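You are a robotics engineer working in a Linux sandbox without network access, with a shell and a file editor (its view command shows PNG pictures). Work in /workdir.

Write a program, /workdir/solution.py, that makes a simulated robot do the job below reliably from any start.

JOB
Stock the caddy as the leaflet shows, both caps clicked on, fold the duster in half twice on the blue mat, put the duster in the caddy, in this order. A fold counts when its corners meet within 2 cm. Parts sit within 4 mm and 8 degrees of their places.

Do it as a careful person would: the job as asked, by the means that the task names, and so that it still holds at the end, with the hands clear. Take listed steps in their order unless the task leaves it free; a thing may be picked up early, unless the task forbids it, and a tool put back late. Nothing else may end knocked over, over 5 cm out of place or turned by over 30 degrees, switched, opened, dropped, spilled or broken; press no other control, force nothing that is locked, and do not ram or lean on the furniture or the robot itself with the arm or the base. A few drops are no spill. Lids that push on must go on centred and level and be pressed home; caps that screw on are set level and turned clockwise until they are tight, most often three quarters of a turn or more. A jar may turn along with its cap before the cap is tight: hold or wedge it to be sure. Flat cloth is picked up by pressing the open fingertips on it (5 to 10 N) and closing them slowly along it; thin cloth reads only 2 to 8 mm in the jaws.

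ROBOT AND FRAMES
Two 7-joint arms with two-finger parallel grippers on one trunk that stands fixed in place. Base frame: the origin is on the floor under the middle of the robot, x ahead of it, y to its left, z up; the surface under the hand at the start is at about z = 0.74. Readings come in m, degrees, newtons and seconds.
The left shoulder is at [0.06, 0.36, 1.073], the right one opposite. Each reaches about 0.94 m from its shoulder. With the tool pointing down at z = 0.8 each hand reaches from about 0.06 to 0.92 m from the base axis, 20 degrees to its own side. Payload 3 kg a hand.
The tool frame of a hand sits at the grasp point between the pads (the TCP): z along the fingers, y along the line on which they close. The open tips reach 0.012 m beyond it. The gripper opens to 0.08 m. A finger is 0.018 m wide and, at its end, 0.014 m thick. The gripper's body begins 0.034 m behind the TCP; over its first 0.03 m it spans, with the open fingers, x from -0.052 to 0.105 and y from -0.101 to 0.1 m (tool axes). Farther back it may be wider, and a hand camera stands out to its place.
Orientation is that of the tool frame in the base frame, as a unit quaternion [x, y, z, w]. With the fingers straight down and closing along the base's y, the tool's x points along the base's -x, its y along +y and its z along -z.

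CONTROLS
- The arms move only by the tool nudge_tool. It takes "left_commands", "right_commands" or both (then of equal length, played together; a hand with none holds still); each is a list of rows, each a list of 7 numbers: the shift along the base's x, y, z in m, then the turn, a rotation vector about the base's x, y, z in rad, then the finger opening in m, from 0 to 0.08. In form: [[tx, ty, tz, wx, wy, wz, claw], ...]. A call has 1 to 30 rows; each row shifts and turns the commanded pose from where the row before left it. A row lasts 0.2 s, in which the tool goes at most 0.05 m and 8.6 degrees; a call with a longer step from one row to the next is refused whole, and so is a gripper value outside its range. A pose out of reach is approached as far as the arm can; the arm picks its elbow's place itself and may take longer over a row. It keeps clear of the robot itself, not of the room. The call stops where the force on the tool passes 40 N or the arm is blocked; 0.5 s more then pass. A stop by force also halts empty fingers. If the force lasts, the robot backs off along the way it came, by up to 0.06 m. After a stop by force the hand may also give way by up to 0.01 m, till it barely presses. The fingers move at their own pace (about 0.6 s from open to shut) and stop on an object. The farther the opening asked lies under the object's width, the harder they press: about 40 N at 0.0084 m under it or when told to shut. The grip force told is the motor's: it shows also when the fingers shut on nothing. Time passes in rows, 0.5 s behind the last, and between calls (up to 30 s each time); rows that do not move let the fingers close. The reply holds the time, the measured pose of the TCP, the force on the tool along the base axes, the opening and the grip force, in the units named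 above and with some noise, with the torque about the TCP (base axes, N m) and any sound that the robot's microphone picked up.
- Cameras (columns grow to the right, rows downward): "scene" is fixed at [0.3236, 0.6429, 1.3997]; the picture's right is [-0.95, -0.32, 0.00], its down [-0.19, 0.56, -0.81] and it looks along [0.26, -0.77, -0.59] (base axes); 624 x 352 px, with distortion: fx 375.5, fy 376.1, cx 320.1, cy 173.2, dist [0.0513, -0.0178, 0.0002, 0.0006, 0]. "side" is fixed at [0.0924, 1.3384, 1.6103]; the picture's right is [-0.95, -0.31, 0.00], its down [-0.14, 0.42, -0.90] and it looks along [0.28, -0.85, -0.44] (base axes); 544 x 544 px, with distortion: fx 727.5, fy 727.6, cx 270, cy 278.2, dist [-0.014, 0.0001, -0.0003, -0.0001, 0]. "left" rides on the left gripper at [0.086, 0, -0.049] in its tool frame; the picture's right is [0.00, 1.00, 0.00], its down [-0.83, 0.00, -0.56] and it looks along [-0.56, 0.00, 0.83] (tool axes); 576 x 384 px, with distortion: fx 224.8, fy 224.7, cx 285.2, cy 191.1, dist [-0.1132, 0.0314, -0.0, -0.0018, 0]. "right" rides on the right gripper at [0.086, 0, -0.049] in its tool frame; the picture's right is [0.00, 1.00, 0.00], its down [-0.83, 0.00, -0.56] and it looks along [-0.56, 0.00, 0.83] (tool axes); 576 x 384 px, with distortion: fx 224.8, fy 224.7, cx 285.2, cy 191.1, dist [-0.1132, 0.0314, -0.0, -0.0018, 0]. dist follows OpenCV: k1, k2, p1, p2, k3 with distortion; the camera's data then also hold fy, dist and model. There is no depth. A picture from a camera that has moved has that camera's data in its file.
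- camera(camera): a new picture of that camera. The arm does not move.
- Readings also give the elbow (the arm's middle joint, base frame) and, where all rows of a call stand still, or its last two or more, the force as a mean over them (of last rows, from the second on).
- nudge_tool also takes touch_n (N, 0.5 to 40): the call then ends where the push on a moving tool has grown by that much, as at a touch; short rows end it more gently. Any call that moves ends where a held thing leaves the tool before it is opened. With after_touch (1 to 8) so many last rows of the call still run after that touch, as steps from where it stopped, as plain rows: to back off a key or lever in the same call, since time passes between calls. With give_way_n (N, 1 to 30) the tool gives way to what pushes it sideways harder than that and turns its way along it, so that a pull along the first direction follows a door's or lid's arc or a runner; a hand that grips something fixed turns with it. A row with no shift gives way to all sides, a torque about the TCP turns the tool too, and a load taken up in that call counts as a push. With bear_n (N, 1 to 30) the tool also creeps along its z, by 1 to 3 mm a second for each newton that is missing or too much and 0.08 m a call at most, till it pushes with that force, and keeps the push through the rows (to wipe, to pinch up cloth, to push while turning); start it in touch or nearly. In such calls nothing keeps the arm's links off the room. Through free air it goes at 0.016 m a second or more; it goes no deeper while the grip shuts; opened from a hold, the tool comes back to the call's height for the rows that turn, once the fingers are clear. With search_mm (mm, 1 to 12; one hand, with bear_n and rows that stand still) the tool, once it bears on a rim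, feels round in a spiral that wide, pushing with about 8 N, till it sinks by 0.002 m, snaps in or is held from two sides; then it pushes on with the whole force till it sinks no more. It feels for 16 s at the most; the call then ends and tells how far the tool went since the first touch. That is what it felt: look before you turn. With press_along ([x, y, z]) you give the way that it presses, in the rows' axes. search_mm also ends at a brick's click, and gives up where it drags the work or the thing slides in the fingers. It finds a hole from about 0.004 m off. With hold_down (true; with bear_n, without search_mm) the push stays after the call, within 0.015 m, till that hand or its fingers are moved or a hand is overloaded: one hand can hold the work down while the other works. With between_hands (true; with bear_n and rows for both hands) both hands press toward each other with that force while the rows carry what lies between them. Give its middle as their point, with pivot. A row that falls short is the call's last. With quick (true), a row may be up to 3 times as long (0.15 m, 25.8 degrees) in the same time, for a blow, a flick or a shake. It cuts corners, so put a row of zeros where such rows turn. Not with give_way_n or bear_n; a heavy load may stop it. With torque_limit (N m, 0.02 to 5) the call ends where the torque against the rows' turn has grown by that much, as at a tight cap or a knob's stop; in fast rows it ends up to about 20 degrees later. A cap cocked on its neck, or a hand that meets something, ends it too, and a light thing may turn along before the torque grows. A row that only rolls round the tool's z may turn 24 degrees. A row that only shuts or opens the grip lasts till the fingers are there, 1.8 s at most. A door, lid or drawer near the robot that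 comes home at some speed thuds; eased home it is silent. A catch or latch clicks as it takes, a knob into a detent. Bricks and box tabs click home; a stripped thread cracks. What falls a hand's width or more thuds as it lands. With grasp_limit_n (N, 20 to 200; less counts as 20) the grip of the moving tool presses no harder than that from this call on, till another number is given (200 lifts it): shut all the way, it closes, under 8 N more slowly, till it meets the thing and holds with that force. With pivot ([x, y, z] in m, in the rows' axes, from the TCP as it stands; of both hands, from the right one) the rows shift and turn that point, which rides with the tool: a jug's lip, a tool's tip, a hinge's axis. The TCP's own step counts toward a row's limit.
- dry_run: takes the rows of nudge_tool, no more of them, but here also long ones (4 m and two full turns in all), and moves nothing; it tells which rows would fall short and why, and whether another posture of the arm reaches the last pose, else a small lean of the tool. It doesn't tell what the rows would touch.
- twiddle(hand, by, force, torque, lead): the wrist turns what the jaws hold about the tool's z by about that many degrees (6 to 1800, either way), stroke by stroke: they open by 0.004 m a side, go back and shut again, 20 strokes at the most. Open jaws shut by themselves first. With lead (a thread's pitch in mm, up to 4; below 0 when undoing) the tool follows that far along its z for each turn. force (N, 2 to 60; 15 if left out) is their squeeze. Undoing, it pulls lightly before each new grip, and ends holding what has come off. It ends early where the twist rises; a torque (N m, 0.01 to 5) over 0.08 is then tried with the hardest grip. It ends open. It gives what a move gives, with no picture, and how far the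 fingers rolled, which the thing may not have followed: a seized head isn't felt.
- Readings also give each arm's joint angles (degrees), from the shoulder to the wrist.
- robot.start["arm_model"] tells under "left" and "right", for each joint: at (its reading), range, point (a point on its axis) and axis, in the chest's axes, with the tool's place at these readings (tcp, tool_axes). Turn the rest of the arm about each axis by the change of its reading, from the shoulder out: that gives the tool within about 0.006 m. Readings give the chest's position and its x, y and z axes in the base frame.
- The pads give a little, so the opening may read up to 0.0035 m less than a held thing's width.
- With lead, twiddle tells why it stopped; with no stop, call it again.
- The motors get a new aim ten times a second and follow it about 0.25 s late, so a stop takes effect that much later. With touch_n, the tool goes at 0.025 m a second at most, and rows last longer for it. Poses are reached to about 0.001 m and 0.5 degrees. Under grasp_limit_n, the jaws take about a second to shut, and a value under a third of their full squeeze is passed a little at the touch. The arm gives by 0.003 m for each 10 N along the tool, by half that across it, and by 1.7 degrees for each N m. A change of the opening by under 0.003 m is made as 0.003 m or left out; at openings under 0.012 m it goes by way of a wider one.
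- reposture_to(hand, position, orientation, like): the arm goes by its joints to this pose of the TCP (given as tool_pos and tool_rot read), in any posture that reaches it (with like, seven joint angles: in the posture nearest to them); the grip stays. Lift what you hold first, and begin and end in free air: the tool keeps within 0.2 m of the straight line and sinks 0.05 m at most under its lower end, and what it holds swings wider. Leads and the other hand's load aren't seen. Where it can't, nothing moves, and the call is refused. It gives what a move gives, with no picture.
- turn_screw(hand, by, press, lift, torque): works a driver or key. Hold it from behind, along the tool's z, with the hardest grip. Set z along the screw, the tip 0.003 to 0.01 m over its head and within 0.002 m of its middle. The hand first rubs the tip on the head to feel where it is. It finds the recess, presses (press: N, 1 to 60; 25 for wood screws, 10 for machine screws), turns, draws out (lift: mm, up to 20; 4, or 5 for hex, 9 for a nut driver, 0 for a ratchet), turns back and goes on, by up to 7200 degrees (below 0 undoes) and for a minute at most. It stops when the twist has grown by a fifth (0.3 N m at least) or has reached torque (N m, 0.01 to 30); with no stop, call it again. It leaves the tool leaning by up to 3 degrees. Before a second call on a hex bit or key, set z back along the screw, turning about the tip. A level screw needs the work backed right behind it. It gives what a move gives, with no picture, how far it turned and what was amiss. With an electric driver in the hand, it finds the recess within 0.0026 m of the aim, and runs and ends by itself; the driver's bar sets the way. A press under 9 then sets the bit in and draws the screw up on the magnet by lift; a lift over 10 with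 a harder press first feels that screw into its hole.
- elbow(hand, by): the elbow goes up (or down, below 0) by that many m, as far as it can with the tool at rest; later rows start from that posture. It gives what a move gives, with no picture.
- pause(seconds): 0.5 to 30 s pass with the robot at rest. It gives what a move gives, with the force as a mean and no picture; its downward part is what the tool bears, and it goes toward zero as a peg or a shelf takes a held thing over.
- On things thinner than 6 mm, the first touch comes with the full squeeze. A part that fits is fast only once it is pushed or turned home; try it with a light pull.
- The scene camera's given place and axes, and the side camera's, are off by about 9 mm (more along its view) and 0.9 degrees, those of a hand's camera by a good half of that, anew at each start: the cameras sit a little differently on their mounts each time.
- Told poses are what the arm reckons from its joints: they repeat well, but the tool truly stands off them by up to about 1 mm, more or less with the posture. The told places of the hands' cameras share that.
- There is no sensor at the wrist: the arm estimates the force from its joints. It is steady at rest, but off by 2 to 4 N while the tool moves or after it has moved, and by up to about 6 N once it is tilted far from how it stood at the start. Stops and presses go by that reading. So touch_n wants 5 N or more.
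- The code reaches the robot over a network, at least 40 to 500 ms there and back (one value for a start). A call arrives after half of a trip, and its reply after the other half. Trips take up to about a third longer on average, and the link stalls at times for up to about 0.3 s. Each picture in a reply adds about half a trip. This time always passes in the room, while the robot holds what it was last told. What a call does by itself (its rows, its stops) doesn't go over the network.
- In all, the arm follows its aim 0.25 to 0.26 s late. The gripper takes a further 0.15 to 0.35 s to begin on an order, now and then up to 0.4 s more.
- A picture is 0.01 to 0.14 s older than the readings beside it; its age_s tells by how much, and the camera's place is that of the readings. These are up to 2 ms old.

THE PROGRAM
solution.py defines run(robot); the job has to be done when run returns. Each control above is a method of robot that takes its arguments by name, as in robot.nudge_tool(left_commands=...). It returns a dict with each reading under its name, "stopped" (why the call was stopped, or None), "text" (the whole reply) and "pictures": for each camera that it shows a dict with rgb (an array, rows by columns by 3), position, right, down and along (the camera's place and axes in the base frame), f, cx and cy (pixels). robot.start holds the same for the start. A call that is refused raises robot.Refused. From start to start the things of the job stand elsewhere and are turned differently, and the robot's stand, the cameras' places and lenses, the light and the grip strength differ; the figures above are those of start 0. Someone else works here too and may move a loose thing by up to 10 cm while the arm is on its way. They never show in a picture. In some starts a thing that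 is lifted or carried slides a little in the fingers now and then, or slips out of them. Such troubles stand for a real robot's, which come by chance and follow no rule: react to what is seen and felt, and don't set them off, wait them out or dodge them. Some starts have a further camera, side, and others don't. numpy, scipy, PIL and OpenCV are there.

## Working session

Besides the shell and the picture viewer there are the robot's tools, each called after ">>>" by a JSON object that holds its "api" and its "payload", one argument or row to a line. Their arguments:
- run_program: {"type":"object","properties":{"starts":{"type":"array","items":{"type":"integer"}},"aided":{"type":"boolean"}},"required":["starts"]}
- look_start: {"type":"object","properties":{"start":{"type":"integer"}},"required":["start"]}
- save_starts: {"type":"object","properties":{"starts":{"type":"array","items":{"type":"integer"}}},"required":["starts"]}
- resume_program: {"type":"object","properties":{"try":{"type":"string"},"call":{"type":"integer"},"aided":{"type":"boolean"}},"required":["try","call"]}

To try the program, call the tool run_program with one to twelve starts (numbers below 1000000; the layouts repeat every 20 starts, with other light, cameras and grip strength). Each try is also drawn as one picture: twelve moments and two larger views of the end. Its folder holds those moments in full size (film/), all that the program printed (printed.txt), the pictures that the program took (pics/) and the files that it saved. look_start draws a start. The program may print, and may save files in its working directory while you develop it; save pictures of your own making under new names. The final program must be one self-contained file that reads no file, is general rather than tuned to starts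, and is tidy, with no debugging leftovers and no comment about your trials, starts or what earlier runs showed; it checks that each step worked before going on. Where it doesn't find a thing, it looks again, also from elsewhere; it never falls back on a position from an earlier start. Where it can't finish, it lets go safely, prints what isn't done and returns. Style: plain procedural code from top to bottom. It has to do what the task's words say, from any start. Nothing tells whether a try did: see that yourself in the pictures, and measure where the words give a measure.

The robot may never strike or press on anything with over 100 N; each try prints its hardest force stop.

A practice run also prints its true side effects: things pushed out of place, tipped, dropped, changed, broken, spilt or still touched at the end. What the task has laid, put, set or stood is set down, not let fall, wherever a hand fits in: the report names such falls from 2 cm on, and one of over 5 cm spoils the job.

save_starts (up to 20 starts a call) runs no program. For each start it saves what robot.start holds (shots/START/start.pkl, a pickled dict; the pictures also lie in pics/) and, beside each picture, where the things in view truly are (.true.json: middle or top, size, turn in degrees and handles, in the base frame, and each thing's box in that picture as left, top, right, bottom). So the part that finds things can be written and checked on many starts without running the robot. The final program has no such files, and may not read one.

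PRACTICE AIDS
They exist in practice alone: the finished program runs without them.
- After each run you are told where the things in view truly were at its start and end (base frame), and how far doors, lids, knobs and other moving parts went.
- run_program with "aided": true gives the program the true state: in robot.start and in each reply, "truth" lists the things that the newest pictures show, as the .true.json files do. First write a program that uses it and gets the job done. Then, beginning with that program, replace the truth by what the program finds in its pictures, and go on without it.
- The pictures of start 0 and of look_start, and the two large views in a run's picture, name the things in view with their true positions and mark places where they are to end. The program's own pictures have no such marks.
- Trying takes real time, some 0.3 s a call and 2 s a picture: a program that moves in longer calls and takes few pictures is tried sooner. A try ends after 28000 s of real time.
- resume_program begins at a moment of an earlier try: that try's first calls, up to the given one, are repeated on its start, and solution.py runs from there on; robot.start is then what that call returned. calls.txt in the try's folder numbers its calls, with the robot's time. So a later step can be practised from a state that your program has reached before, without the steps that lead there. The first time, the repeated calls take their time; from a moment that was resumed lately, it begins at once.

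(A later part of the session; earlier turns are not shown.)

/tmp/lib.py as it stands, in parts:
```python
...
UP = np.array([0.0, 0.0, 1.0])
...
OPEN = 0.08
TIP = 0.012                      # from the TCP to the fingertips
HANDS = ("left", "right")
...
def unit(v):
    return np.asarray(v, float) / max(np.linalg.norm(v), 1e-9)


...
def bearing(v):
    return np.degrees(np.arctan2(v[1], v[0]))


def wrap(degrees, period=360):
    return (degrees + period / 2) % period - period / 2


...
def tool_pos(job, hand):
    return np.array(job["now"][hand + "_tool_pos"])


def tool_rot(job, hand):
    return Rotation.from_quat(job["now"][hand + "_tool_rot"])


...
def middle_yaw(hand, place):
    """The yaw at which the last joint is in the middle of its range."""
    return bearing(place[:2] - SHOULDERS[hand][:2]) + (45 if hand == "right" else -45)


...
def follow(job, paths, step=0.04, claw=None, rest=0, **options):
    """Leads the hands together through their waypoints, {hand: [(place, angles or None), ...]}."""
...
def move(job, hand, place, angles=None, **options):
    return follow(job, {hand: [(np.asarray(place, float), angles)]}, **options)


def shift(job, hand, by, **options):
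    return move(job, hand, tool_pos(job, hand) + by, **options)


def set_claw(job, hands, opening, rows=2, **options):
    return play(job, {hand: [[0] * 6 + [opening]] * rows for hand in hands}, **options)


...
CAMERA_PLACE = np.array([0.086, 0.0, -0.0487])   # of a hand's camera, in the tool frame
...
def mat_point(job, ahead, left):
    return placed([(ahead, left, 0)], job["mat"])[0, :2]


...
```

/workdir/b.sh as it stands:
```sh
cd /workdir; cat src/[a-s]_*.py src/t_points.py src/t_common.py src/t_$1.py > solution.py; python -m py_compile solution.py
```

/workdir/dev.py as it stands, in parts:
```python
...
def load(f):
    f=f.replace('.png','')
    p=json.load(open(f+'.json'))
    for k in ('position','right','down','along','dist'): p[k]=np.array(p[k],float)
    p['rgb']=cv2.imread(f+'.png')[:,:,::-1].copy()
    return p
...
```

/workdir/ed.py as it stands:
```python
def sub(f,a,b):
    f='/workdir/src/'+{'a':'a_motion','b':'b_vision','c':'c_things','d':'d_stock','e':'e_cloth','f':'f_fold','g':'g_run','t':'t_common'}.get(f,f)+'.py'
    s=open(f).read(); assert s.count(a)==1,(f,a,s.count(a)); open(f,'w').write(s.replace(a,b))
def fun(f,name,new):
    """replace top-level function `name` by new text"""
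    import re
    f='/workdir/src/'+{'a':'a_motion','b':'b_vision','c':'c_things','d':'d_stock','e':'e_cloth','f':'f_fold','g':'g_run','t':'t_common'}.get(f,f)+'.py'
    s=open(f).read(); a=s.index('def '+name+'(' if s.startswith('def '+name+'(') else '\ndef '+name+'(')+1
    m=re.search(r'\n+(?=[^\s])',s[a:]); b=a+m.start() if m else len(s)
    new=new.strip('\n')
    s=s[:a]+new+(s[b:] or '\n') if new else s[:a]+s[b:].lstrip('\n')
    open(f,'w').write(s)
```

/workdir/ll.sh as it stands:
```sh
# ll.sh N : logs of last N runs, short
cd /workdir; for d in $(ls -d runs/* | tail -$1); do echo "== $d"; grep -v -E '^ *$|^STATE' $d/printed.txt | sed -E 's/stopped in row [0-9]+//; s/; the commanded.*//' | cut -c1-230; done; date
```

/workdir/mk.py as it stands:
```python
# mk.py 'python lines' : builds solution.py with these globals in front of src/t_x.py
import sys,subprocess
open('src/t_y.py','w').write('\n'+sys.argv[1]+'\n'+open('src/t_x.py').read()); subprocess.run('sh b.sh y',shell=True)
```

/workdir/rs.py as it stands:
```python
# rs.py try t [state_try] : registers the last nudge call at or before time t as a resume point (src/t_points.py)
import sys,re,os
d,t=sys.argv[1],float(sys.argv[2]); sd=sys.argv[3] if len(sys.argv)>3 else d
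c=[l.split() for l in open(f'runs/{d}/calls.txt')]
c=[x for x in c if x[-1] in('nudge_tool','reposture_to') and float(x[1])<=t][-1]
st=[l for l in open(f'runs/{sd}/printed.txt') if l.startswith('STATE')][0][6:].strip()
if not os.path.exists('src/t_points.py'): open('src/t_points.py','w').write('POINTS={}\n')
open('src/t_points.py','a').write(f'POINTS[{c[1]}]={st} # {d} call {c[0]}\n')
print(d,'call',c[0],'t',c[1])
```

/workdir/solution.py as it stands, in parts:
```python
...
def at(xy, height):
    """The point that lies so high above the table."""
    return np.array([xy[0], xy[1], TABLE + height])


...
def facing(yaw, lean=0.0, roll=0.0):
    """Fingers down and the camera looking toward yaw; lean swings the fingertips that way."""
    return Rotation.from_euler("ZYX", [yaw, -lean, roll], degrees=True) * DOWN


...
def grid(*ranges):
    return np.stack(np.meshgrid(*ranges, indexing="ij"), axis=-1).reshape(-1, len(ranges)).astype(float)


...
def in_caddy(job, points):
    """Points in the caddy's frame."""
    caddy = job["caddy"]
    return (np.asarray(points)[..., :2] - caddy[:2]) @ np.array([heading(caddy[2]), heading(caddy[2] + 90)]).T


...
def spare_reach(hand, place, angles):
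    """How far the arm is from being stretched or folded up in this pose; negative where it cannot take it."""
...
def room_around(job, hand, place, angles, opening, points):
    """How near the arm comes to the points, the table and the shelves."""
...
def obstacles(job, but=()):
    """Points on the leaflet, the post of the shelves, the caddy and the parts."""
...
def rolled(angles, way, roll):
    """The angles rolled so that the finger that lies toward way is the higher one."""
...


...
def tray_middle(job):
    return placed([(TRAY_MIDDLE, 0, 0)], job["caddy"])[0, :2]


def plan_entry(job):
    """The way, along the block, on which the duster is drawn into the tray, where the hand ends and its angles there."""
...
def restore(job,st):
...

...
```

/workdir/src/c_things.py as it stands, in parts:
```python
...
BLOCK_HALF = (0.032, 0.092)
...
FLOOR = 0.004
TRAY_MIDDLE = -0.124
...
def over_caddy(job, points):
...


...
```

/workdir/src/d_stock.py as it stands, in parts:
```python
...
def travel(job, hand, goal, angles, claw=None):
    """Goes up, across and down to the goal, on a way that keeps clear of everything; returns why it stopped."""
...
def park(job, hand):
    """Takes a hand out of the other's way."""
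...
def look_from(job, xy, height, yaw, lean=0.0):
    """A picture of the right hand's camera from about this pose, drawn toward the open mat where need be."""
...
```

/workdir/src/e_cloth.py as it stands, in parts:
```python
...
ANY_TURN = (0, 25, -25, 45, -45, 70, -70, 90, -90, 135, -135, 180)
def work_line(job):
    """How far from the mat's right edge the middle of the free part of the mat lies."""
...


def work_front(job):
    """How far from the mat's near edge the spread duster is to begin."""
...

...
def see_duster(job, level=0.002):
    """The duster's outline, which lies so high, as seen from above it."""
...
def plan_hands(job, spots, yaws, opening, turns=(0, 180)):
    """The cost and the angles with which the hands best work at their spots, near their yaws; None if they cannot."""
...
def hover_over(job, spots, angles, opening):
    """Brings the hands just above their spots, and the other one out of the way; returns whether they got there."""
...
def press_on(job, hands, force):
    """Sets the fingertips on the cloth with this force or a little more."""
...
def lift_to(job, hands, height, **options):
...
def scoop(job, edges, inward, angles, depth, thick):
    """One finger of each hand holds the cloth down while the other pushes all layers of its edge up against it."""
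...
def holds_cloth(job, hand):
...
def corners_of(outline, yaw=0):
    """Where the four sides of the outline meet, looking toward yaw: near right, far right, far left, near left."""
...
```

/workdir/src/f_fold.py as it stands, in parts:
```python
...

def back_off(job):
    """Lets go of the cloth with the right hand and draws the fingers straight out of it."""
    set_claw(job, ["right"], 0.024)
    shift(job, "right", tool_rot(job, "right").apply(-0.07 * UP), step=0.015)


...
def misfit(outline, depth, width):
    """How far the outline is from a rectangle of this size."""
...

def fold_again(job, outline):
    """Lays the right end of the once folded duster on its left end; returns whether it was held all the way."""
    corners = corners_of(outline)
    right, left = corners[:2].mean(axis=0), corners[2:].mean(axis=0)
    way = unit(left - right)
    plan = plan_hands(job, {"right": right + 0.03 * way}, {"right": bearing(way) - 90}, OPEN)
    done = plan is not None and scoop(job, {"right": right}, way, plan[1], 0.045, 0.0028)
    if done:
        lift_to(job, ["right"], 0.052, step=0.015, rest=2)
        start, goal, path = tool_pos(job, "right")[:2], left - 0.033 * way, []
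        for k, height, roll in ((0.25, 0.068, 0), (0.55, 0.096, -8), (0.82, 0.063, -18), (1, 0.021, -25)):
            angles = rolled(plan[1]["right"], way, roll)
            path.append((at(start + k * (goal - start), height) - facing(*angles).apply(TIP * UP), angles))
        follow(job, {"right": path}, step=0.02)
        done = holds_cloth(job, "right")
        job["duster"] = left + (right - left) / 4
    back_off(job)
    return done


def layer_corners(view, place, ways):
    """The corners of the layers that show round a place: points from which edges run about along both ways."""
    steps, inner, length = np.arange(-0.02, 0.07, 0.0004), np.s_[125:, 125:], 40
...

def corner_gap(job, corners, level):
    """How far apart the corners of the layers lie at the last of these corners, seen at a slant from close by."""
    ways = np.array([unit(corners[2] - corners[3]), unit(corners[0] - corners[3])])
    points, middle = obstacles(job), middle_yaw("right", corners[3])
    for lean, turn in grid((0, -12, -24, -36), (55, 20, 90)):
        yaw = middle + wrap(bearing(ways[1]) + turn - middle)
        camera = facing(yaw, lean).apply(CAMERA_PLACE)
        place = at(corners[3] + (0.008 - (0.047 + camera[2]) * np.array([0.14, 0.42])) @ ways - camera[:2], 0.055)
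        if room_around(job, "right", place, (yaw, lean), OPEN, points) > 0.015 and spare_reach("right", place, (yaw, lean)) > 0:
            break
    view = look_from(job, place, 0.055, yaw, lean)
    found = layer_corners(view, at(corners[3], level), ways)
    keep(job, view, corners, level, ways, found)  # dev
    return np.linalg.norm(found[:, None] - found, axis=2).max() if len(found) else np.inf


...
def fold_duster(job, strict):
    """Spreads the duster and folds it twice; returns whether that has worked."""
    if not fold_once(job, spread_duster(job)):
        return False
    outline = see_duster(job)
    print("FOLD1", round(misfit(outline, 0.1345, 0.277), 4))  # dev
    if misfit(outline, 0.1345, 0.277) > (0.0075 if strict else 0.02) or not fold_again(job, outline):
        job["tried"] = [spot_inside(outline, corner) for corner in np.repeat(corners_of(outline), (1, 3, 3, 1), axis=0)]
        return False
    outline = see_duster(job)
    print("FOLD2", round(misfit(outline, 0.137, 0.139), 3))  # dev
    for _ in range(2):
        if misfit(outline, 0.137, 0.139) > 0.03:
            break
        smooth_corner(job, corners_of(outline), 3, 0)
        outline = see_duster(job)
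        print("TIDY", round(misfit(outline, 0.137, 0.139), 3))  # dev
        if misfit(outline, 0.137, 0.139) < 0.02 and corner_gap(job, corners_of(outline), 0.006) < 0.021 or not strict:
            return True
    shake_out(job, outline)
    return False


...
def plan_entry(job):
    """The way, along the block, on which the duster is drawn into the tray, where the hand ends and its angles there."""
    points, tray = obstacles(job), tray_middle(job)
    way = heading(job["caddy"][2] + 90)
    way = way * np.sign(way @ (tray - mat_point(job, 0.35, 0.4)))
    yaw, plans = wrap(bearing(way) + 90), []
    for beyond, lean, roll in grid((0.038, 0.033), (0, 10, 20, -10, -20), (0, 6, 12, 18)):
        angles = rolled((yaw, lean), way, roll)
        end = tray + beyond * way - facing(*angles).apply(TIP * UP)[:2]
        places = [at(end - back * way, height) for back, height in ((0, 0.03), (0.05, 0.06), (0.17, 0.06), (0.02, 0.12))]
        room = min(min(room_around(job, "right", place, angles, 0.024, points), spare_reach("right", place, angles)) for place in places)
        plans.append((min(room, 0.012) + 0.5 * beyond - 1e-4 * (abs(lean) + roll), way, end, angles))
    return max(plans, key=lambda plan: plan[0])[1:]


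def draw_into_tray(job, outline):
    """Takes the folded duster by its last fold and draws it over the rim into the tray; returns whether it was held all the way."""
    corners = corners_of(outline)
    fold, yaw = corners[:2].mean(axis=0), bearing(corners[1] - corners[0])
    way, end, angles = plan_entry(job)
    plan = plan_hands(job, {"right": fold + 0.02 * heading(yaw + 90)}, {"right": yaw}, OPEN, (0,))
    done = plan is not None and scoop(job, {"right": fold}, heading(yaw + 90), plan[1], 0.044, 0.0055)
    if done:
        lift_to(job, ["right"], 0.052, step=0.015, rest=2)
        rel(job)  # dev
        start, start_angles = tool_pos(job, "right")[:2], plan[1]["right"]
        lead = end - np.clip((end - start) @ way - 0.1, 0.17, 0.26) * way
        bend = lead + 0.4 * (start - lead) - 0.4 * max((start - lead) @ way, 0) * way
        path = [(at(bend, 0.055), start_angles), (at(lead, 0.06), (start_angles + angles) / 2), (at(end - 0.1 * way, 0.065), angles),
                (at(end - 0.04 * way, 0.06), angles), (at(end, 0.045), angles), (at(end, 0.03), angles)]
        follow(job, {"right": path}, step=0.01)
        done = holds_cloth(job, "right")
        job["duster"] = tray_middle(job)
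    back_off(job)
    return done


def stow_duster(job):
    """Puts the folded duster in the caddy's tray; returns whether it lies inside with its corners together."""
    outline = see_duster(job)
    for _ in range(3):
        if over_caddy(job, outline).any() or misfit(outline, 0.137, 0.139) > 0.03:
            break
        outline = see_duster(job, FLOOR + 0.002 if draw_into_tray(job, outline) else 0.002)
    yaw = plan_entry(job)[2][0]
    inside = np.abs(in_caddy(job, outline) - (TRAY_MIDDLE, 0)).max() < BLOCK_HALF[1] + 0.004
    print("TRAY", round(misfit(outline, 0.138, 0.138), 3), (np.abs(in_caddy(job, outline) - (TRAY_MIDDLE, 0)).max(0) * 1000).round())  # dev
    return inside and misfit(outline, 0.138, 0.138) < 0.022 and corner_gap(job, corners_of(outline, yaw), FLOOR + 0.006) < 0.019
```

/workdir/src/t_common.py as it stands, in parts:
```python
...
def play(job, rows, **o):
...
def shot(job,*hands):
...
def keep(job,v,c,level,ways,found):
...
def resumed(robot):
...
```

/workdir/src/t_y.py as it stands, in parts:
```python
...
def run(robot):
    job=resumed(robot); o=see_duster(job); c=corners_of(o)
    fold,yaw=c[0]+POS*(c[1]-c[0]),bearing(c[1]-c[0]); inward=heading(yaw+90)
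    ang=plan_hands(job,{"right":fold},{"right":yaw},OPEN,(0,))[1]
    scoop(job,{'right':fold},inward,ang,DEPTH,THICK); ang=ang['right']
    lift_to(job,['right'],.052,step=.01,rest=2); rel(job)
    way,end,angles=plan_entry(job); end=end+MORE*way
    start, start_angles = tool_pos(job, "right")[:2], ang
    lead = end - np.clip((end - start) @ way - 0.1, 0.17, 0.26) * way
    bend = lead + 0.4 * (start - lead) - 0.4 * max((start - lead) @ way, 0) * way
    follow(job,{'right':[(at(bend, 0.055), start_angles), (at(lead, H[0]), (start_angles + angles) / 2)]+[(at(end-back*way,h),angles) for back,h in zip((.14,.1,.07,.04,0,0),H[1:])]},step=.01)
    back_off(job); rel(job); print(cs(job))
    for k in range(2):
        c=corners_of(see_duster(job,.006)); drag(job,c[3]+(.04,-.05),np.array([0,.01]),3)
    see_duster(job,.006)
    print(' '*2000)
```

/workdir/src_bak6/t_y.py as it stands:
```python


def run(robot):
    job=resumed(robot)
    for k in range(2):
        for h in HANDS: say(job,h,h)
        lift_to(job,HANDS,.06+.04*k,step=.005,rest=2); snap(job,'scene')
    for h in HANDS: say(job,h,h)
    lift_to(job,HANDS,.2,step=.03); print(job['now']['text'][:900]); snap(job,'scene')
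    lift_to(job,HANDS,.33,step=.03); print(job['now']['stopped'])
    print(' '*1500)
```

```bash
cd /workdir
cat f2.py; python f2.py 065
```

```text
import sys,glob,re,numpy as np
rows=[]
for pre in sys.argv[1:]:
  for d in sorted(glob.glob('runs/'+pre+'*')):
    sees=[]
    for l in open(d+'/printed.txt').read().split('\n'):
        if l.startswith('SEE'):
            C=np.array([list(map(int,m.split())) for m in re.findall(r'\((-?\d+ -?\d+ -?\d+)\)',l)],float)
            Q=np.array(re.findall(r'-?\d+',l.split('Q')[1])[:8],float).reshape(4,2); sees.append((C,Q,l.split()[1]))
        if l.startswith('FOLD1'):
            C,Q,n=sees[-1]; C0=sees[-2][0]
            near=np.argsort(C0[:,0])[:2]; far=np.argsort(C0[:,0])[2:]
            BR,BL=near[np.argsort(C0[near,1])]; AR,AL=far[np.argsort(C0[far,1])]
            S=np.linalg.norm(np.roll(Q,-1,0)-Q,axis=1).round().astype(int)
            L,R=(C[BL]-C[AL])[:2].astype(int),(C[BR]-C[AR])[:2].astype(int)
            rows.append((max(np.hypot(*L),np.hypot(*R)),f"{d[5:].replace('start','')}#{n} L{L} R{R} r,f,l,n={S}"))
for r in sorted(rows): print(int(r[0]),r[1])
2 065_27#6 L[ 0 -2] R[-2  0] r,f,l,n=[134 275 139 275]
5 065_22#5 L[-3 -4] R[ 5 -1] r,f,l,n=[135 273 138 276]
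5 065_10#20 L[-2  0] R[-2  5] r,f,l,n=[133 274 140 278]
5 065_18#7 L[ 3 -1] R[-5  3] r,f,l,n=[141 273 136 279]
5 065_6#14 L[-1  4] R[-3  5] r,f,l,n=[138 273 138 278]
6 065_22#79 L[-4  1] R[5 4] r,f,l,n=[135 275 140 277]
6 065_17#6 L[-3 -6] R[-5 -4] r,f,l,n=[139 274 139 278]
7 065_1#19 L[-3  1] R[-1  7] r,f,l,n=[135 274 138 277]
7 065_1#42 L[-2 -7] R[-6  1] r,f,l,n=[133 273 138 277]
8 065_27#16 L[-3  0] R[-2  8] r,f,l,n=[136 276 117 276]
8 065_10#7 L[-6 -6] R[-6 -3] r,f,l,n=[140 273 139 279]
8 065_4#16 L[-1  7] R[-3  8] r,f,l,n=[136 276 138 280]
8 065_22#68 L[-5 -7] R[3 0] r,f,l,n=[135 273 136 277]
9 065_16#17 L[-5  4] R[-5  8] r,f,l,n=[132 271 142 277]
10 065_1#6 L[-2  2] R[-1 10] r,f,l,n=[134 274 139 277]
10 065_5#9 L[10 -2] R[0 2] r,f,l,n=[136 273 133 277]
11 065_8#11 L[ 1 -2] R[ 0 11] r,f,l,n=[137 276 140 275]
11 065_16#7 L[  2 -11] R[-6 -1] r,f,l,n=[137 274 133 277]
11 065_17#34 L[-3  3] R[-2 11] r,f,l,n=[137 273 131 279]
11 065_22#33 L[0 5] R[8 8] r,f,l,n=[135 271 139 282]
12 065_17#29 L[  4 -12] R[ 3 -4] r,f,l,n=[131 268 141 279]
12 065_18#18 L[-2  5] R[-9  9] r,f,l,n=[137 274 137 277]
14 065_6#24 L[2 1] R[ 3 14] r,f,l,n=[136 275 140 277]
14 065_1#32 L[-6 -5] R[-13  -7] r,f,l,n=[133 274 139 279]
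16 065_22#57 L[-3  4] R[ 0 16] r,f,l,n=[133 272 138 276]
16 065_4#27 L[16 -5] R[3 2] r,f,l,n=[135 273 136 273]
17 065_17#16 L[-10 -14] R[-2 -5] r,f,l,n=[135 272 138 281]
17 065_5#25 L[-17   5] R[-11   4] r,f,l,n=[133 276 132 281]
22 065_22#46 L[-16  16] R[7 8] r,f,l,n=[139 272 135 279]
23 065_22#16 L[-22  -7] R[-3 -1] r,f,l,n=[133 276 141 276]
23 065_4#40 L[ -3 -15] R[23 -6] r,f,l,n=[140 275 134 282]
26 065_8#29 L[26  5] R[-18  -5] r,f,l,n=[133 272 142 282]
```

```bash
cd /workdir && cat pv.py; for x in 22:15 22:16 22:45 22:46 5:24 5:25 4:39 4:40 8:28 8:29 4:26 4:27; do s=${x%:*}; n=${x#*:}; echo -n "$s "; grep -E "^SEE $n " runs/065_start$s/printed.txt | cut -c1-150; done
```

```text
# pv.py box run... : all hand pictures of these runs in rows
import sys,glob,os,cv2,numpy as np
x0,y0,x1,y1=map(int,sys.argv[1].split(',')); rows=[]
for a in sys.argv[2:]:
    r,*sel=a.split(':'); d=glob.glob('runs/'+r+'*')[0]
    fs=sorted((f for f in glob.glob(d+'/pics/*.png') if not os.path.basename(f).startswith('000')),key=lambda f:int(os.path.basename(f).split('_')[0]))
    if sel: fs=[fs[int(i)] for i in sel[0].split(',')]
    ims=[]
    for f in fs:
        im=cv2.rotate(cv2.imread(f),cv2.ROTATE_180)[y0:y1,x0:x1]; w=1560//max(len(fs),4)
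        ims.append(cv2.resize(np.clip(im*(215/np.percentile(im,97)),0,255).astype(np.uint8),(w,w*(y1-y0)//(x1-x0)),interpolation=cv2.INTER_CUBIC))
    rows.append(np.hstack(ims))
W=max(r.shape[1] for r in rows)
cv2.imwrite('v/a.png',np.vstack([np.pad(r,((0,0),(0,W-r.shape[1]),(0,0))) for r in rows]))
22 SEE 15 759.9 0.96 0.757 (548 147 12) (551 -117 4) (821 -120 2) (815 148 17) Q [[552 -122] [819 -122] [820 153] [550 148]] [267. 275. 270. 271.] []
22 SEE 16 805.5 0.5 0.768 (590 158 10) (592 -111 7) (595 -110 2) (612 165 1) Q [[588 -114] [721 -118] [727 158] [586 162]] [132. 277. 141. 276.] [3, 23]
22 SEE 45 1955.5 0.97 0.756 (820 -135 2) (822 127 1) (563 157 4) (558 -111 16) Q [[548 -111] [819 -139] [831 136] [565 154]] [272. 276. 267. 266.] []
22 SEE 46 2006.2 0.5 0.759 (594 -117 3) (610 147 3) (594 163 8) (601 -109 19) Q [[586 -117] [725 -117] [728 155] [593 162]] [139. 272. 136. 279.] [22, 10
5 SEE 24 1237.0 0.98 0.748 (709 -157 1) (438 -160 1) (433 112 1) (705 112 1) Q [[438 -160] [710 -155] [704 115] [439 115]] [272. 270. 265. 275.] []
5 SEE 25 1285.5 0.5 0.766 (502 -167 4) (491 -163 1) (490 112 1) (507 107 4) Q [[487 -167] [620 -165] [623 111] [491 114]] [133. 276. 133. 281.] [11, 17]
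4 SEE 39 2026.0 0.98 0.751 (319 152 1) (587 141 9) (580 -131 2) (312 -115 1) Q [[313 -116] [580 -130] [587 142] [320 154]] [267. 272. 267. 271.] []
4 SEE 40 2088.1 0.52 0.758 (409 146 3) (412 161 1) (402 -116 1) (425 -122 1) Q [[401 -123] [541 -121] [544 154] [410 159]] [141. 276. 134. 282.] [15, 23
8 SEE 28 1412.2 0.97 0.749 (460 -158 1) (445 107 6) (714 135 2) (719 -124 1) Q [[462 -160] [727 -133] [713 138] [446 109]] [267. 272. 269. 270.] []
8 SEE 29 1455.9 0.5 0.755 (491 -163 4) (509 107 9) (483 102 5) (509 -158 5) Q [[496 -170] [629 -165] [620 107] [478 111]] [133. 272. 142. 281.] [26, 18]
4 SEE 26 1469.8 0.96 0.758 (317 -110 18) (578 -107 1) (576 164 1) (309 154 9) Q [[316 -114] [577 -107] [575 168] [306 155]] [262. 275. 270. 269.] []
4 SEE 27 1521.0 0.49 0.759 (422 -110 19) (419 -112 11) (420 159 7) (436 154 13) Q [[414 -113] [549 -116] [552 157] [416 160]] [135. 273. 136. 273.] [3, 
```

```bash
cd /workdir && python - <<'EOF'
import cv2,numpy as np
ims=[]
for x in '22:15 22:45 5:24 4:39 8:28 22:16 22:46 5:25 4:40 8:29'.split():
    s,n=x.split(':'); im=cv2.imread(f'runs/065_start{s}/see{int(n):02d}.png'); im=np.clip(im*(225/np.percentile(im,97)),0,255).astype(np.uint8); cv2.putText(im,x,(4,14),0,.5,(0,0,0)); ims.append(im)
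cv2.imwrite('v/a.png',np.vstack([np.hstack(ims[:5]),np.hstack(ims[5:])]))
EOF
```

```text
(no output)
```

View /workdir/v/a.png

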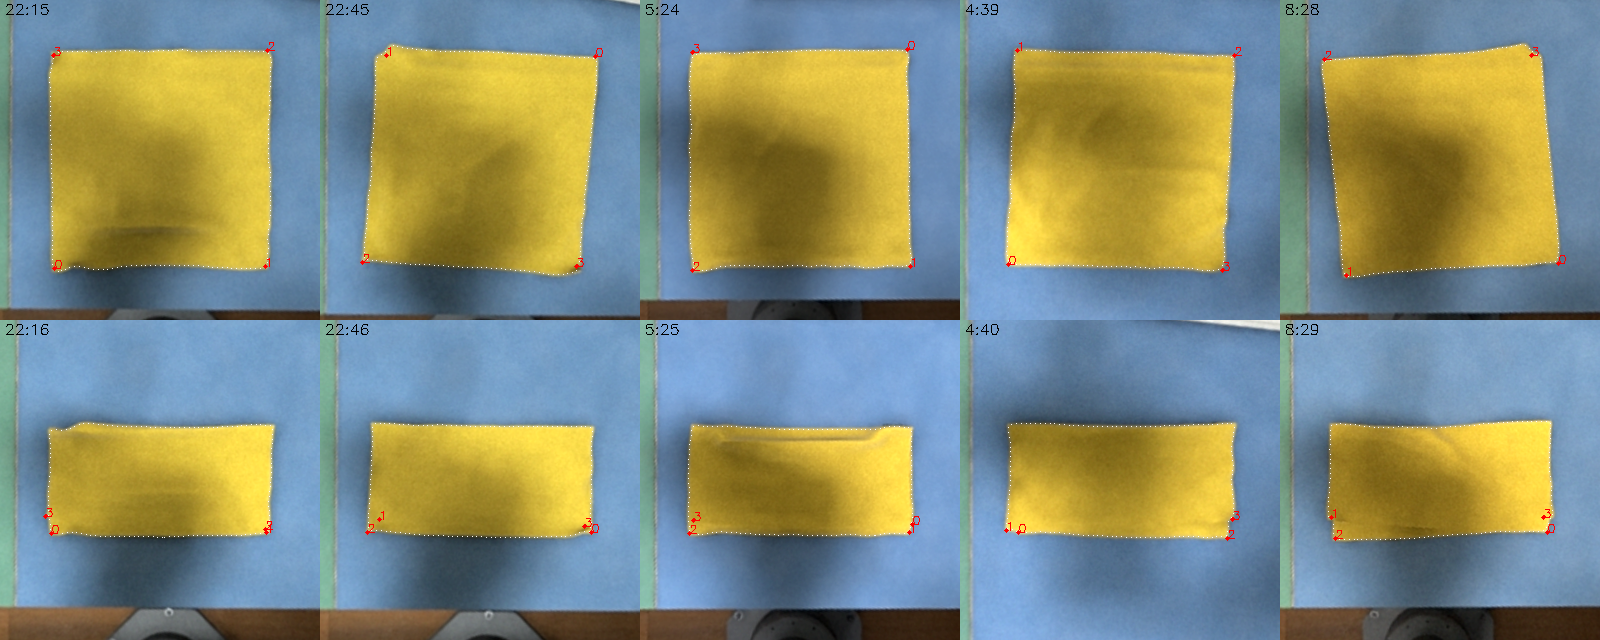

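```bash
cd /workdir && python - <<'EOF'
import glob,re,numpy as np,sys
sys.path.insert(0,'.')
import solution as S
for d in sorted(glob.glob('runs/06[25]*')):
    L=open(d+'/printed.txt').read().split('\n'); st=[l for l in L if l.startswith('STATE')]
    if not st: continue
    st=eval(st[0][6:]); job={'mount':{},'bumps':[]}; S.restore(job,st); way,end,ang=S.plan_entry(job); tray=S.tray_middle(job); out=[]
    tip=end+S.facing(*ang).apply(S.TIP*S.UP)[:2]
    pts=S.obstacles(job); rooms=[]
    for b in (.05,.044,.038):
        best=-1
        for lean,roll in S.grid((0,10,20,-10,-20),(0,6,12,18)):
            a=S.rolled((ang[0],lean),way,roll); e=tray+b*way-S.facing(*a).apply(S.TIP*S.UP)[:2]
            r=min(min(S.room_around(job,'right',p,a,.024,pts),S.spare_reach('right',p,a)) for p in [S.at(e-back*way,h) for back,h in ((0,.03),(.05,.06),(.17,.06),(.02,.12))])
            best=max(best,r)
        rooms.append(round(best*1000))
    for l in L:
        if l.startswith('SEE'): n=int(l.split()[1])
        if l.startswith('TRAY'):
            z=np.load(d+f'/see{n:02d}.npz'); o=z['outline']-tray; s=o@way; t=S.in_caddy(job,z['outline'])[:,0]-S.TRAY_MIDDLE
            out.append('[%d %d|%d %d]'%(1000*s.min(),1000*s.max(),1000*t.min(),1000*t.max()))
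    print(d[5:],round(1000*(tip-tray)@way),ang.round(),rooms,' '.join(out))
EOF
```

```text
062_start0 38 [ 0.  0. -0.] [16, 21, 26] [-84 60|-78 66] [-66 89|-86 66]
062_start129 38 [-0.  0. -0.] [16, 21, 26] [-61 82|-70 82] [-90 64|-70 79] [-68 74|-74 72]
062_start19 38 [ 0.  0. -0.] [16, 21, 26] [-72 71|-73 67]
062_start22 38 [-40.   0.  -0.] [16, 21, 26] 
062_start24 38 [  0. -20.  -0.] [15, 21, 25] [-86 81|-87 66] [-79 74|-88 65] [-87 68|-86 62]
062_start27 38 [ 0.  0. -0.] [16, 21, 26] [-74 81|-71 83]
062_start3 38 [-0.  0. -0.] [16, 21, 26] [-69 83|-78 73] [-73 70|-78 69]
062_start30 38 [-97.   0.  -0.] [16, 21, 26] [-62 87|-68 77]
062_start33 38 [ 0.  0. -0.] [16, 21, 26] [-74 79|-72 79]
062_start46 38 [ 0.  0. -0.] [16, 21, 26] [-91 71|-72 76] [-71 69|-73 78]
062_start48 38 [-0.  0. -0.] [16, 21, 26] [-96 62|-70 77] [-67 76|-69 79]
065_start1 38 [ 0.  0. -0.] [16, 21, 26] [-69 76|-75 68] [-88 60|-75 71] [-76 67|-73 73] [-71 77|-73 77]
065_start10 38 [-97.   0.  -0.] [16, 21, 26] [-67 73|-73 70] [-75 75|-77 67]
065_start12 38 [-0.  0. -0.] [16, 21, 26] 
065_start16 38 [-0.  0. -0.] [16, 21, 26] [-68 81|-69 76] [-68 72|-76 69]
065_start17 38 [ 0.  0. -0.] [16, 21, 26] [-88 67|-73 74] [-71 81|-69 74]
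065_start18 38 [-92.   0.  -0.] [16, 21, 26] [-80 66|-71 70] [-73 80|-72 72]
065_start22 38 [-40.   0.  -0.] [16, 21, 26] [-89 62|-70 73] [-74 79|-79 69] [-89 62|-72 74] [-85 67|-74 73] [-85 67|-70 77] [-70 77|-70 74] [-82 68|-75 68]
065_start27 38 [ 0.  0. -0.] [16, 21, 26] [-89 60|-77 71]
065_start4 38 [  0. -20.  -0.] [15, 21, 25] [-76 78|-78 66] [-73 84|-82 66] [-78 85|-91 68]
065_start5 33 [  1.   0. -18.] [-6, 0, 6] [-90 65|-74 81]
065_start6 38 [ 0.  0. -0.] [16, 21, 26] [-66 76|-69 71] [-90 61|-73 73]
065_start8 38 [ 0.  0. -0.] [16, 21, 26] [-62 88|-74 70]
```

```bash
cd /workdir && sed -n '/STOCKED/,$p' runs/065_start12/printed.txt | cut -c1-200; tail -32 runs/065_start12/calls.txt | awk '{printf "%s:%s:%s  ", $1,$2,$NF}'; cat pt.py
```

```text
STOCKED 235.9
SEE 1 246.3 0.16 0.821 (546 -63 1) (614 -98 1) (587 -127 1) (601 38 1) Q [[555 -134] [644 -92] [581 83] [536 -9]] [ 98. 186. 103. 126.] [76, 76, 39]
  spread? [ 25.  20. -26.   9.] [30. 16. 41.  4.] 0.16
 pairs [0.15, 0.13, 0.12] 0.12 False
 grip {'left': ([0.58, 0.014], [-69.0, 20.0, 0.0]), 'right': ([0.61, -0.064], [111.0, 20.0, 0.0])}
  took 278.1 7 {'l': 0.0026, 'r': 0.0021} [9, 6]
  stretched 0.14 [0.0026, 0.0021]
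Stopped: the duster was not found.
Not done: the duster does not lie in the caddy with its corners together.
END 324.4                                                                                                                                                                                               
118:244.5:nudge_tool  119:246.3:reposture_to  120:246.6:camera  121:253.8:nudge_tool  122:258.3:nudge_tool  123:260.9:nudge_tool  124:262.9:nudge_tool  125:264.1:nudge_tool  126:265.8:nudge_tool  127:266.9:nudge_tool  128:276.6:nudge_tool  129:278.1:nudge_tool  130:282.1:nudge_tool  131:286.0:nudge_tool  132:289.2:nudge_tool  133:293.9:nudge_tool  134:295.5:nudge_tool  135:296.8:nudge_tool  136:298.4:nudge_tool  137:301.8:nudge_tool  138:307.2:nudge_tool  139:307.5:camera  140:310.7:nudge_tool  141:311.0:camera  142:314.4:nudge_tool  143:314.7:camera  144:318.2:nudge_tool  145:318.4:camera  146:321.9:nudge_tool  147:322.2:camera  148:323.5:nudge_tool  149:324.4:nudge_tool  # pt.py run:t[:x0,y0,x1,y1] ... -> crops of hand pictures nearest to the times, v/a.png ; run:sN = see pic
import sys,glob,os,cv2,numpy as np
ims=[]
for a in sys.argv[1:]:
    r,t,*box=a.split(':'); d=glob.glob('runs/'+r+'*')[0]
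    if t[0]=='s': im=cv2.imread(f'{d}/see{int(t[1:]):02d}.png')
    else:
        ts=[float(l.split()[1]) for l in open(d+'/calls.txt') if l.split()[-1]=='camera']
        fs=sorted((f for f in glob.glob(d+'/pics/*.png') if not os.path.basename(f).startswith('000')),key=lambda f:int(os.path.basename(f).split('_')[0]))
        ts=ts[len(ts)-len(fs):]; f=fs[int(np.argmin(np.abs(np.array(ts)-float(t))))]
        im=cv2.imread(f)
        if 'scene' not in f and 'side' not in f: im=cv2.rotate(im,cv2.ROTATE_180)
        x0,y0,x1,y1=map(int,box[0].split(',')) if box else (170,60,410,300); im=im[y0:y1,x0:x1]
    im=cv2.resize(np.clip(im*1.3,0,255).astype(np.uint8),(380,380),interpolation=cv2.INTER_CUBIC); cv2.putText(im,a,(2,12),0,.45,(0,0,255)); ims.append(im)
n=min(4,len(ims))
while len(ims)%n: ims.append(ims[0]*0)
cv2.imwrite('v/a.png',np.vstack([np.hstack(ims[i:i+n]) for i in range(0,len(ims),n)]))
```

```bash
cd /workdir && python - <<'EOF'
from ed import *
fun('f','back_off','''
def back_off(job, hand):
    """Lets go of the cloth and draws the fingers straight out of it."""
    set_claw(job, [hand], 0.024)
    shift(job, hand, tool_rot(job, hand).apply(-0.07 * UP), step=0.015)
''')
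fun('f','fold_again','''
def fold_again(job, outline):
    """Lays the right end of the once folded duster on its left end; returns whether it was held all the way."""
    corners = corners_of(outline)
    right, left = corners[:2].mean(axis=0), corners[2:].mean(axis=0)
    way = unit(left - right)
    goal, yaw = left - 0.041 * way, bearing(way) - 90
    hand = "right" if spare_reach("right", at(goal, 0.03), rolled((yaw, 0), way, -25)) > 0.012 else "left"
    plan = plan_hands(job, {hand: right + 0.03 * way}, {hand: yaw}, OPEN)
    done = plan is not None and scoop(job, {hand: right}, way, plan[1], 0.045, 0.0028)
    if done:
        lift_to(job, [hand], 0.052, step=0.015, rest=2)
        start, path = tool_pos(job, hand)[:2], []
        for k, height, roll in ((0.25, 0.068, 0), (0.55, 0.096, -8), (0.82, 0.063, -18), (1, 0.021, -25)):
            angles = rolled(plan[1][hand], way, roll)
            path.append((at(start + k * (goal - start), height) - facing(*angles).apply(TIP * UP), angles))
        follow(job, {hand: path}, step=0.02)
        done = holds_cloth(job, hand)
        job["duster"] = left + (right - left) / 4
    back_off(job, hand)
    return done
''')
fun('f','corner_gap','''
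def see_corners(job, corners, level):
    """The corners of the layers at the last of these corners, as seen at a slant from close by."""
    ways = np.array([unit(corners[2] - corners[3]), unit(corners[0] - corners[3])])
    points, middle = obstacles(job), middle_yaw("right", corners[3])
    for lean, turn in grid((0, -12, -24, -36), (55, 20, 90)):
        yaw = middle + wrap(bearing(ways[1]) + turn - middle)
        camera = facing(yaw, lean).apply(CAMERA_PLACE)
        place = at(corners[3] + (0.008 - (0.047 + camera[2]) * np.array([0.14, 0.42])) @ ways - camera[:2], 0.055)
        if room_around(job, "right", place, (yaw, lean), OPEN, points) > 0.015 and spare_reach("right", place, (yaw, lean)) > 0:
            break
    job["claw"]["right"] = OPEN
    view = look_from(job, place, 0.055, yaw, lean)
    keep(job, view, corners, level, ways, layer_corners(view, at(corners[3], level), ways))  # dev
    return layer_corners(view, at(corners[3], level), ways)


def gap_of(points):
    return np.linalg.norm(points[:, None] - points, axis=2).max() if len(points) else np.inf
''')
sub('f','corner_gap(job, corners_of(outline), 0.006) < 0.021','gap_of(see_corners(job, corners_of(outline), 0.006)) < CORNER_GAP')
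sub('f','\ndef back_off','\nCORNER_GAP = 0.02\n\n\ndef back_off')
sub('f','grid((0.038, 0.033),','grid((0.044, 0.038, 0.033),')
sub('f','plan[1], 0.044, 0.0055)','plan[1], 0.026, 0.003)')
sub('f','''        job["duster"] = tray_middle(job)
    back_off(job)''','''        job["duster"] = tray_middle(job)
    back_off(job, "right")''')
fun('f','stow_duster','''
def slide_top(job, spot, by):
    """Slides the duster's top layer with the fingertips."""
    plan = plan_hands(job, {"right": spot}, {"right": job["caddy"][2]}, 0.004, ANY_TURN)
    if plan and hover_over(job, {"right": spot}, plan[1], 0.004):
        press_on(job, ["right"], 4)
        shift(job, "right", np.append(by, 0), step=0.003)
        lift_to(job, ["right"], 0.07, step=0.02)


def square_up(job, outline):
    """Slides the top layer, which falls short on the way over the rim, back to the others; returns the gap that is left."""
    corners = corners_of(outline, plan_entry(job)[2][0])
    inward, found = unit(corners[0] - corners[3]), see_corners(job, corners, FLOOR + 0.006)
    for _ in range(4):
        gap = gap_of(found)
        if not 0.012 < gap < 0.06 or np.ptp(found @ inward) < 0.008:
            break
        by = found[np.argmin(found @ inward)] - found[np.argmax(found @ inward)] + 0.005 * inward
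        by = unit(by) * min(1.25 * np.linalg.norm(by), 0.018)
        print("  slide", (1000 * by).round())  # dev
        slide_top(job, found[np.argmax(found @ inward)] + 0.055 * unit(corners[1] - corners[3]), by)
        found = see_corners(job, corners, FLOOR + 0.006)
        if gap_of(found) > gap - 0.002:
            break
    return gap_of(found)


def stow_duster(job):
    """Puts the folded duster in the caddy's tray; returns whether it lies inside with its corners together."""
    outline = see_duster(job)
    for _ in range(3):
        if over_caddy(job, outline).any() or misfit(outline, 0.137, 0.139) > 0.03:
            break
        outline = see_duster(job, FLOOR + 0.002 if draw_into_tray(job, outline) else 0.002)
    print("TRAY", round(misfit(outline, 0.138, 0.138), 3), (np.abs(in_caddy(job, outline) - (TRAY_MIDDLE, 0)).max(0) * 1000).round())  # dev
    if over_caddy(job, outline).mean() < 0.6 or square_up(job, outline) > CORNER_GAP - 0.001:
        return False
    outline = see_duster(job, FLOOR + 0.002)
    print("FIXED", round(misfit(outline, 0.138, 0.138), 3), (np.abs(in_caddy(job, outline) - (TRAY_MIDDLE, 0)).max(0) * 1000).round())  # dev
    return np.abs(in_caddy(job, outline) - (TRAY_MIDDLE, 0)).max() < BLOCK_HALF[1] + 0.006 and misfit(outline, 0.138, 0.14) < 0.026
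''')
EOF
sed -n 71,80p src/c_things.py; python rs.py 065_start12 296.8
cat > src/t_x.py <<'EOF'

def run(robot):
    job=resumed(robot); shot(job,'left','right'); lift_to(job,HANDS,.12); shot(job,'left','right')
    set_claw(job,HANDS,.05,rows=3); shot(job,'left'); set_claw(job,HANDS,OPEN,rows=3); shot(job,'left')
    play(job,{'left':[[0,0,.03,0,0,0,OPEN],[0,0,-.03,0,0,0,OPEN]]*2+[[0]*6+[OPEN]]}); shot(job,'left')
    print(' '*2000)
EOF
python mk.py ""
```

```text
def in_caddy(job, points):
    """Points in the caddy's frame."""
    caddy = job["caddy"]
    return (np.asarray(points)[..., :2] - caddy[:2]) @ np.array([heading(caddy[2]), heading(caddy[2] + 90)]).T


def over_caddy(job, points):
    return np.all(np.abs(in_caddy(job, points) + (BLOCK_HALF[1], 0)) < (-TRAY_MIDDLE, BLOCK_HALF[1]), axis=-1)


065_start12 call 135 t 296.8
```

>>> {"api": "resume_program", "payload": {
  "try": "065_start12",
  "call": 136,
  "aided": true
}}

```text
start 12: the program ran to its end; ended at 308 s after 11 calls; force stops 0; side effects: ck cloth is still touched; picture: runs/070_start12/film.png
truly, at the start (base frame, m): screen spray middle [0.782, -0.19, 0.788], turned 114.0 degrees; swab tube middle [0.744, -0.261, 0.775], turned 0.0 degrees; dusting brush middle [0.618, -0.209, 0.777], turned -145.0 degrees; key cleaner middle [0.692, -0.209, 0.78], turned -97.0 degrees; spray cap middle [0.57, -0.254, 0.753], turned 174.0 degrees; tube cap middle [0.556, -0.19, 0.748], turned 156.0 degrees; duster middle [0.58, -0.037, 0.766], its own corners [[0.546, -0.063, 0.741], [0.614, -0.098, 0.741], [0.587, -0.127, 0.741], [0.601, 0.038, 0.741]], 16% lying open; blue mat top [0.747, -0.157, 0.74], turned -90.0 degrees; caddy top [0.542, -0.386, 0.744], turned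 -90.0 degrees; caddy middle [0.574, -0.386, 0.752], turned -90.0 degrees; postal box lid flap middle [0.602, 0.3, 0.741], turned to 0.0 degrees (shut 90.0, open 0.0); keyboard middle [0.29, -0.708, 1.044], turned -180.0 degrees; postal box left lid wing middle [0.714, 0.394, 0.741], turned to 0.0 degrees (shut 90.0, open 0.0); postal box lid middle [0.602, 0.397, 0.741], turned to 0.0 degrees (shut 90.0, open 0.0); postal box right lid wing middle [0.49, 0.394, 0.741], turned to 0.0 degrees (shut 90.0, open 0.0)
truly, at the end (base frame, m): screen spray middle [0.667, -0.32, 0.792], turned 113.0 degrees; swab tube middle [0.667, -0.37, 0.779], turned 58.0 degrees; dusting brush middle [0.666, -0.416, 0.781], turned -22.0 degrees; key cleaner middle [0.666, -0.458, 0.784], turned -38.0 degrees; spray cap middle [0.667, -0.32, 0.831], turned -177.0 degrees; tube cap middle [0.667, -0.37, 0.815], turned 172.0 degrees; duster middle [0.463, 0.131, 0.771], its own corners [[0.592, 0.187, 0.741], [0.478, -0.031, 0.756], [0.431, 0.099, 0.741], [0.474, 0.187, 0.822]], 51% lying open; blue mat top [0.747, -0.157, 0.74], turned -90.0 degrees; caddy top [0.542, -0.385, 0.744], turned -90.0 degrees; postal box lid flap middle [0.602, 0.3, 0.741], turned to 0.0 degrees (shut 90.0, open 0.0); postal box right lid wing middle [0.49, 0.394, 0.741], turned to 0.0 degrees (shut 90.0, open 0.0); postal box lid middle [0.602, 0.397, 0.741], turned to 0.0 degrees (shut 90.0, open 0.0); postal box right back ear middle [0.48, 0.5, 0.741], turned to 0.0 degrees (shut 90.0, open 0.0); postal box left lid wing middle [0.714, 0.394, 0.741], turned to 0.0 degrees (shut 90.0, open 0.0); postal box back wall middle [0.602, 0.499, 0.741], turned to -0.0 degrees (shut 90.0, open 0.0); caddy middle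 [0.574, -0.385, 0.752], turned -90.0 degrees
truly, parts that move: postal box lid flap turns from 90 (shut) to 0 (open) degrees: 0 at the start, 0 to 0 on the way, 0 at the end; postal box left lid wing turns from 90 (shut) to 0 (open) degrees: 0 at the start, 0 to 0 on the way, 0 at the end; postal box lid turns from 90 (shut) to 0 (open) degrees: 0 at the start, 0 to 0 on the way, 0 at the end; postal box right lid wing turns from 90 (shut) to 0 (open) degrees: 0 at the start, 0 to 0 on the way, 0 at the end; postal box right back ear turns from 90 (shut) to 0 (open) degrees: 0 at the start, 0 to 0 on the way, 0 at the end; postal box back wall turns from 90 (shut) to 0 (open) degrees: -0 at the start, -0 to -0 on the way, -0 at the end; postal box right side turns from 90 (shut) to 0 (open) degrees: 0 at the start, 0 to 0 on the way, 0 at the end
.38561, -0.30065], 'mount': [-0.5287, -4.3462, 3.3065, 0.4291, -0.2356, 0.0368]}
  C 298.4 (624 145 1) (481 -48 16) (436 69 1) (500 178 87) [[476, 212, 120], [476, -48, 79]]
  C 300.4 (624 145 1) (481 -48 16) (436 69 1) (500 178 87) [[476, 211, 120], [476, -48, 120]]
  C 303.0 (619 151 1) (480 -47 16) (436 69 1) (493 178 89) [[476, 211, 120]]
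  C 305.3 (606 169 1) (482 -44 16) (437 70 1) (479 181 89) [[476, 211, 120]]
  C 307.5 (592 187 1) (478 -31 16) (431 99 1) (474 187 82) [[477, 212, 120]]
```

```bash
cd /workdir && sh ll.sh 1; python pv.py 0,0,576,384 070:0,1,2,3 070:4,5,6
```

```text
== runs/070_start12
  C 298.4 (624 145 1) (481 -48 16) (436 69 1) (500 178 87) [[476, 212, 120], [476, -48, 79]]
  C 300.4 (624 145 1) (481 -48 16) (436 69 1) (500 178 87) [[476, 211, 120], [476, -48, 120]]
  C 303.0 (619 151 1) (480 -47 16) (436 69 1) (493 178 89) [[476, 211, 120]]
  C 305.3 (606 169 1) (482 -44 16) (437 70 1) (479 181 89) [[476, 211, 120]]
  C 307.5 (592 187 1) (478 -31 16) (431 99 1) (474 187 82) [[477, 212, 120]]
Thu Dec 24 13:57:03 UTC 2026
```

View /workdir/v/a.png

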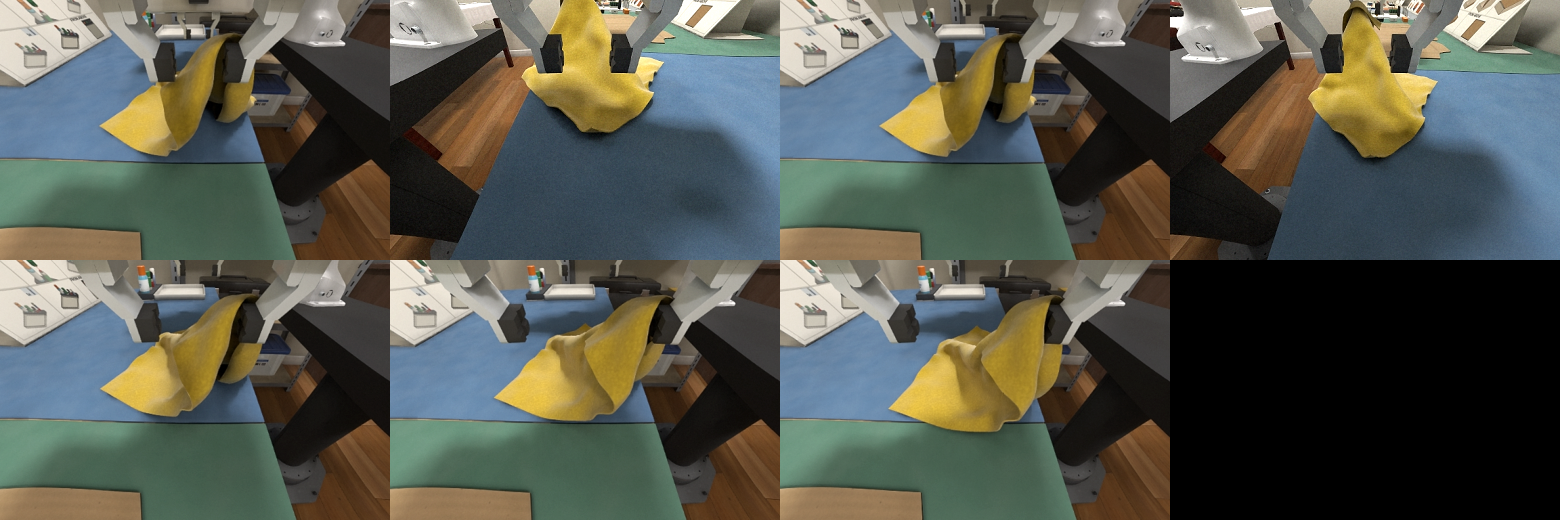

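```bash
cd /workdir && cat > src/t_x.py <<'EOF'

def run(robot):
    job=resumed(robot); park(job,'left'); shot(job,'left'); park(job,'right'); hand='left'
    spot=mat_point(job,work_front(job)+.15,work_line(job)); yaw=middle_yaw(hand,spot)
    travel(job,hand,at(spot,.3),yaw,OPEN); shot(job,hand)
    for a in ((yaw,-45,0),(yaw,45,0),(yaw,0,-45),(yaw,0,45)):
        move(job,hand,at(spot,.2),a); print(a,spare_reach(hand,at(spot,.2),a))
        play(job,{hand:[[0,0,dz,0,0,0,OPEN] for dz in (.05,-.05,0)*2]}); shot(job,hand)
    print(' '*2000)
EOF
python mk.py ""
```

```text
(no output)
```

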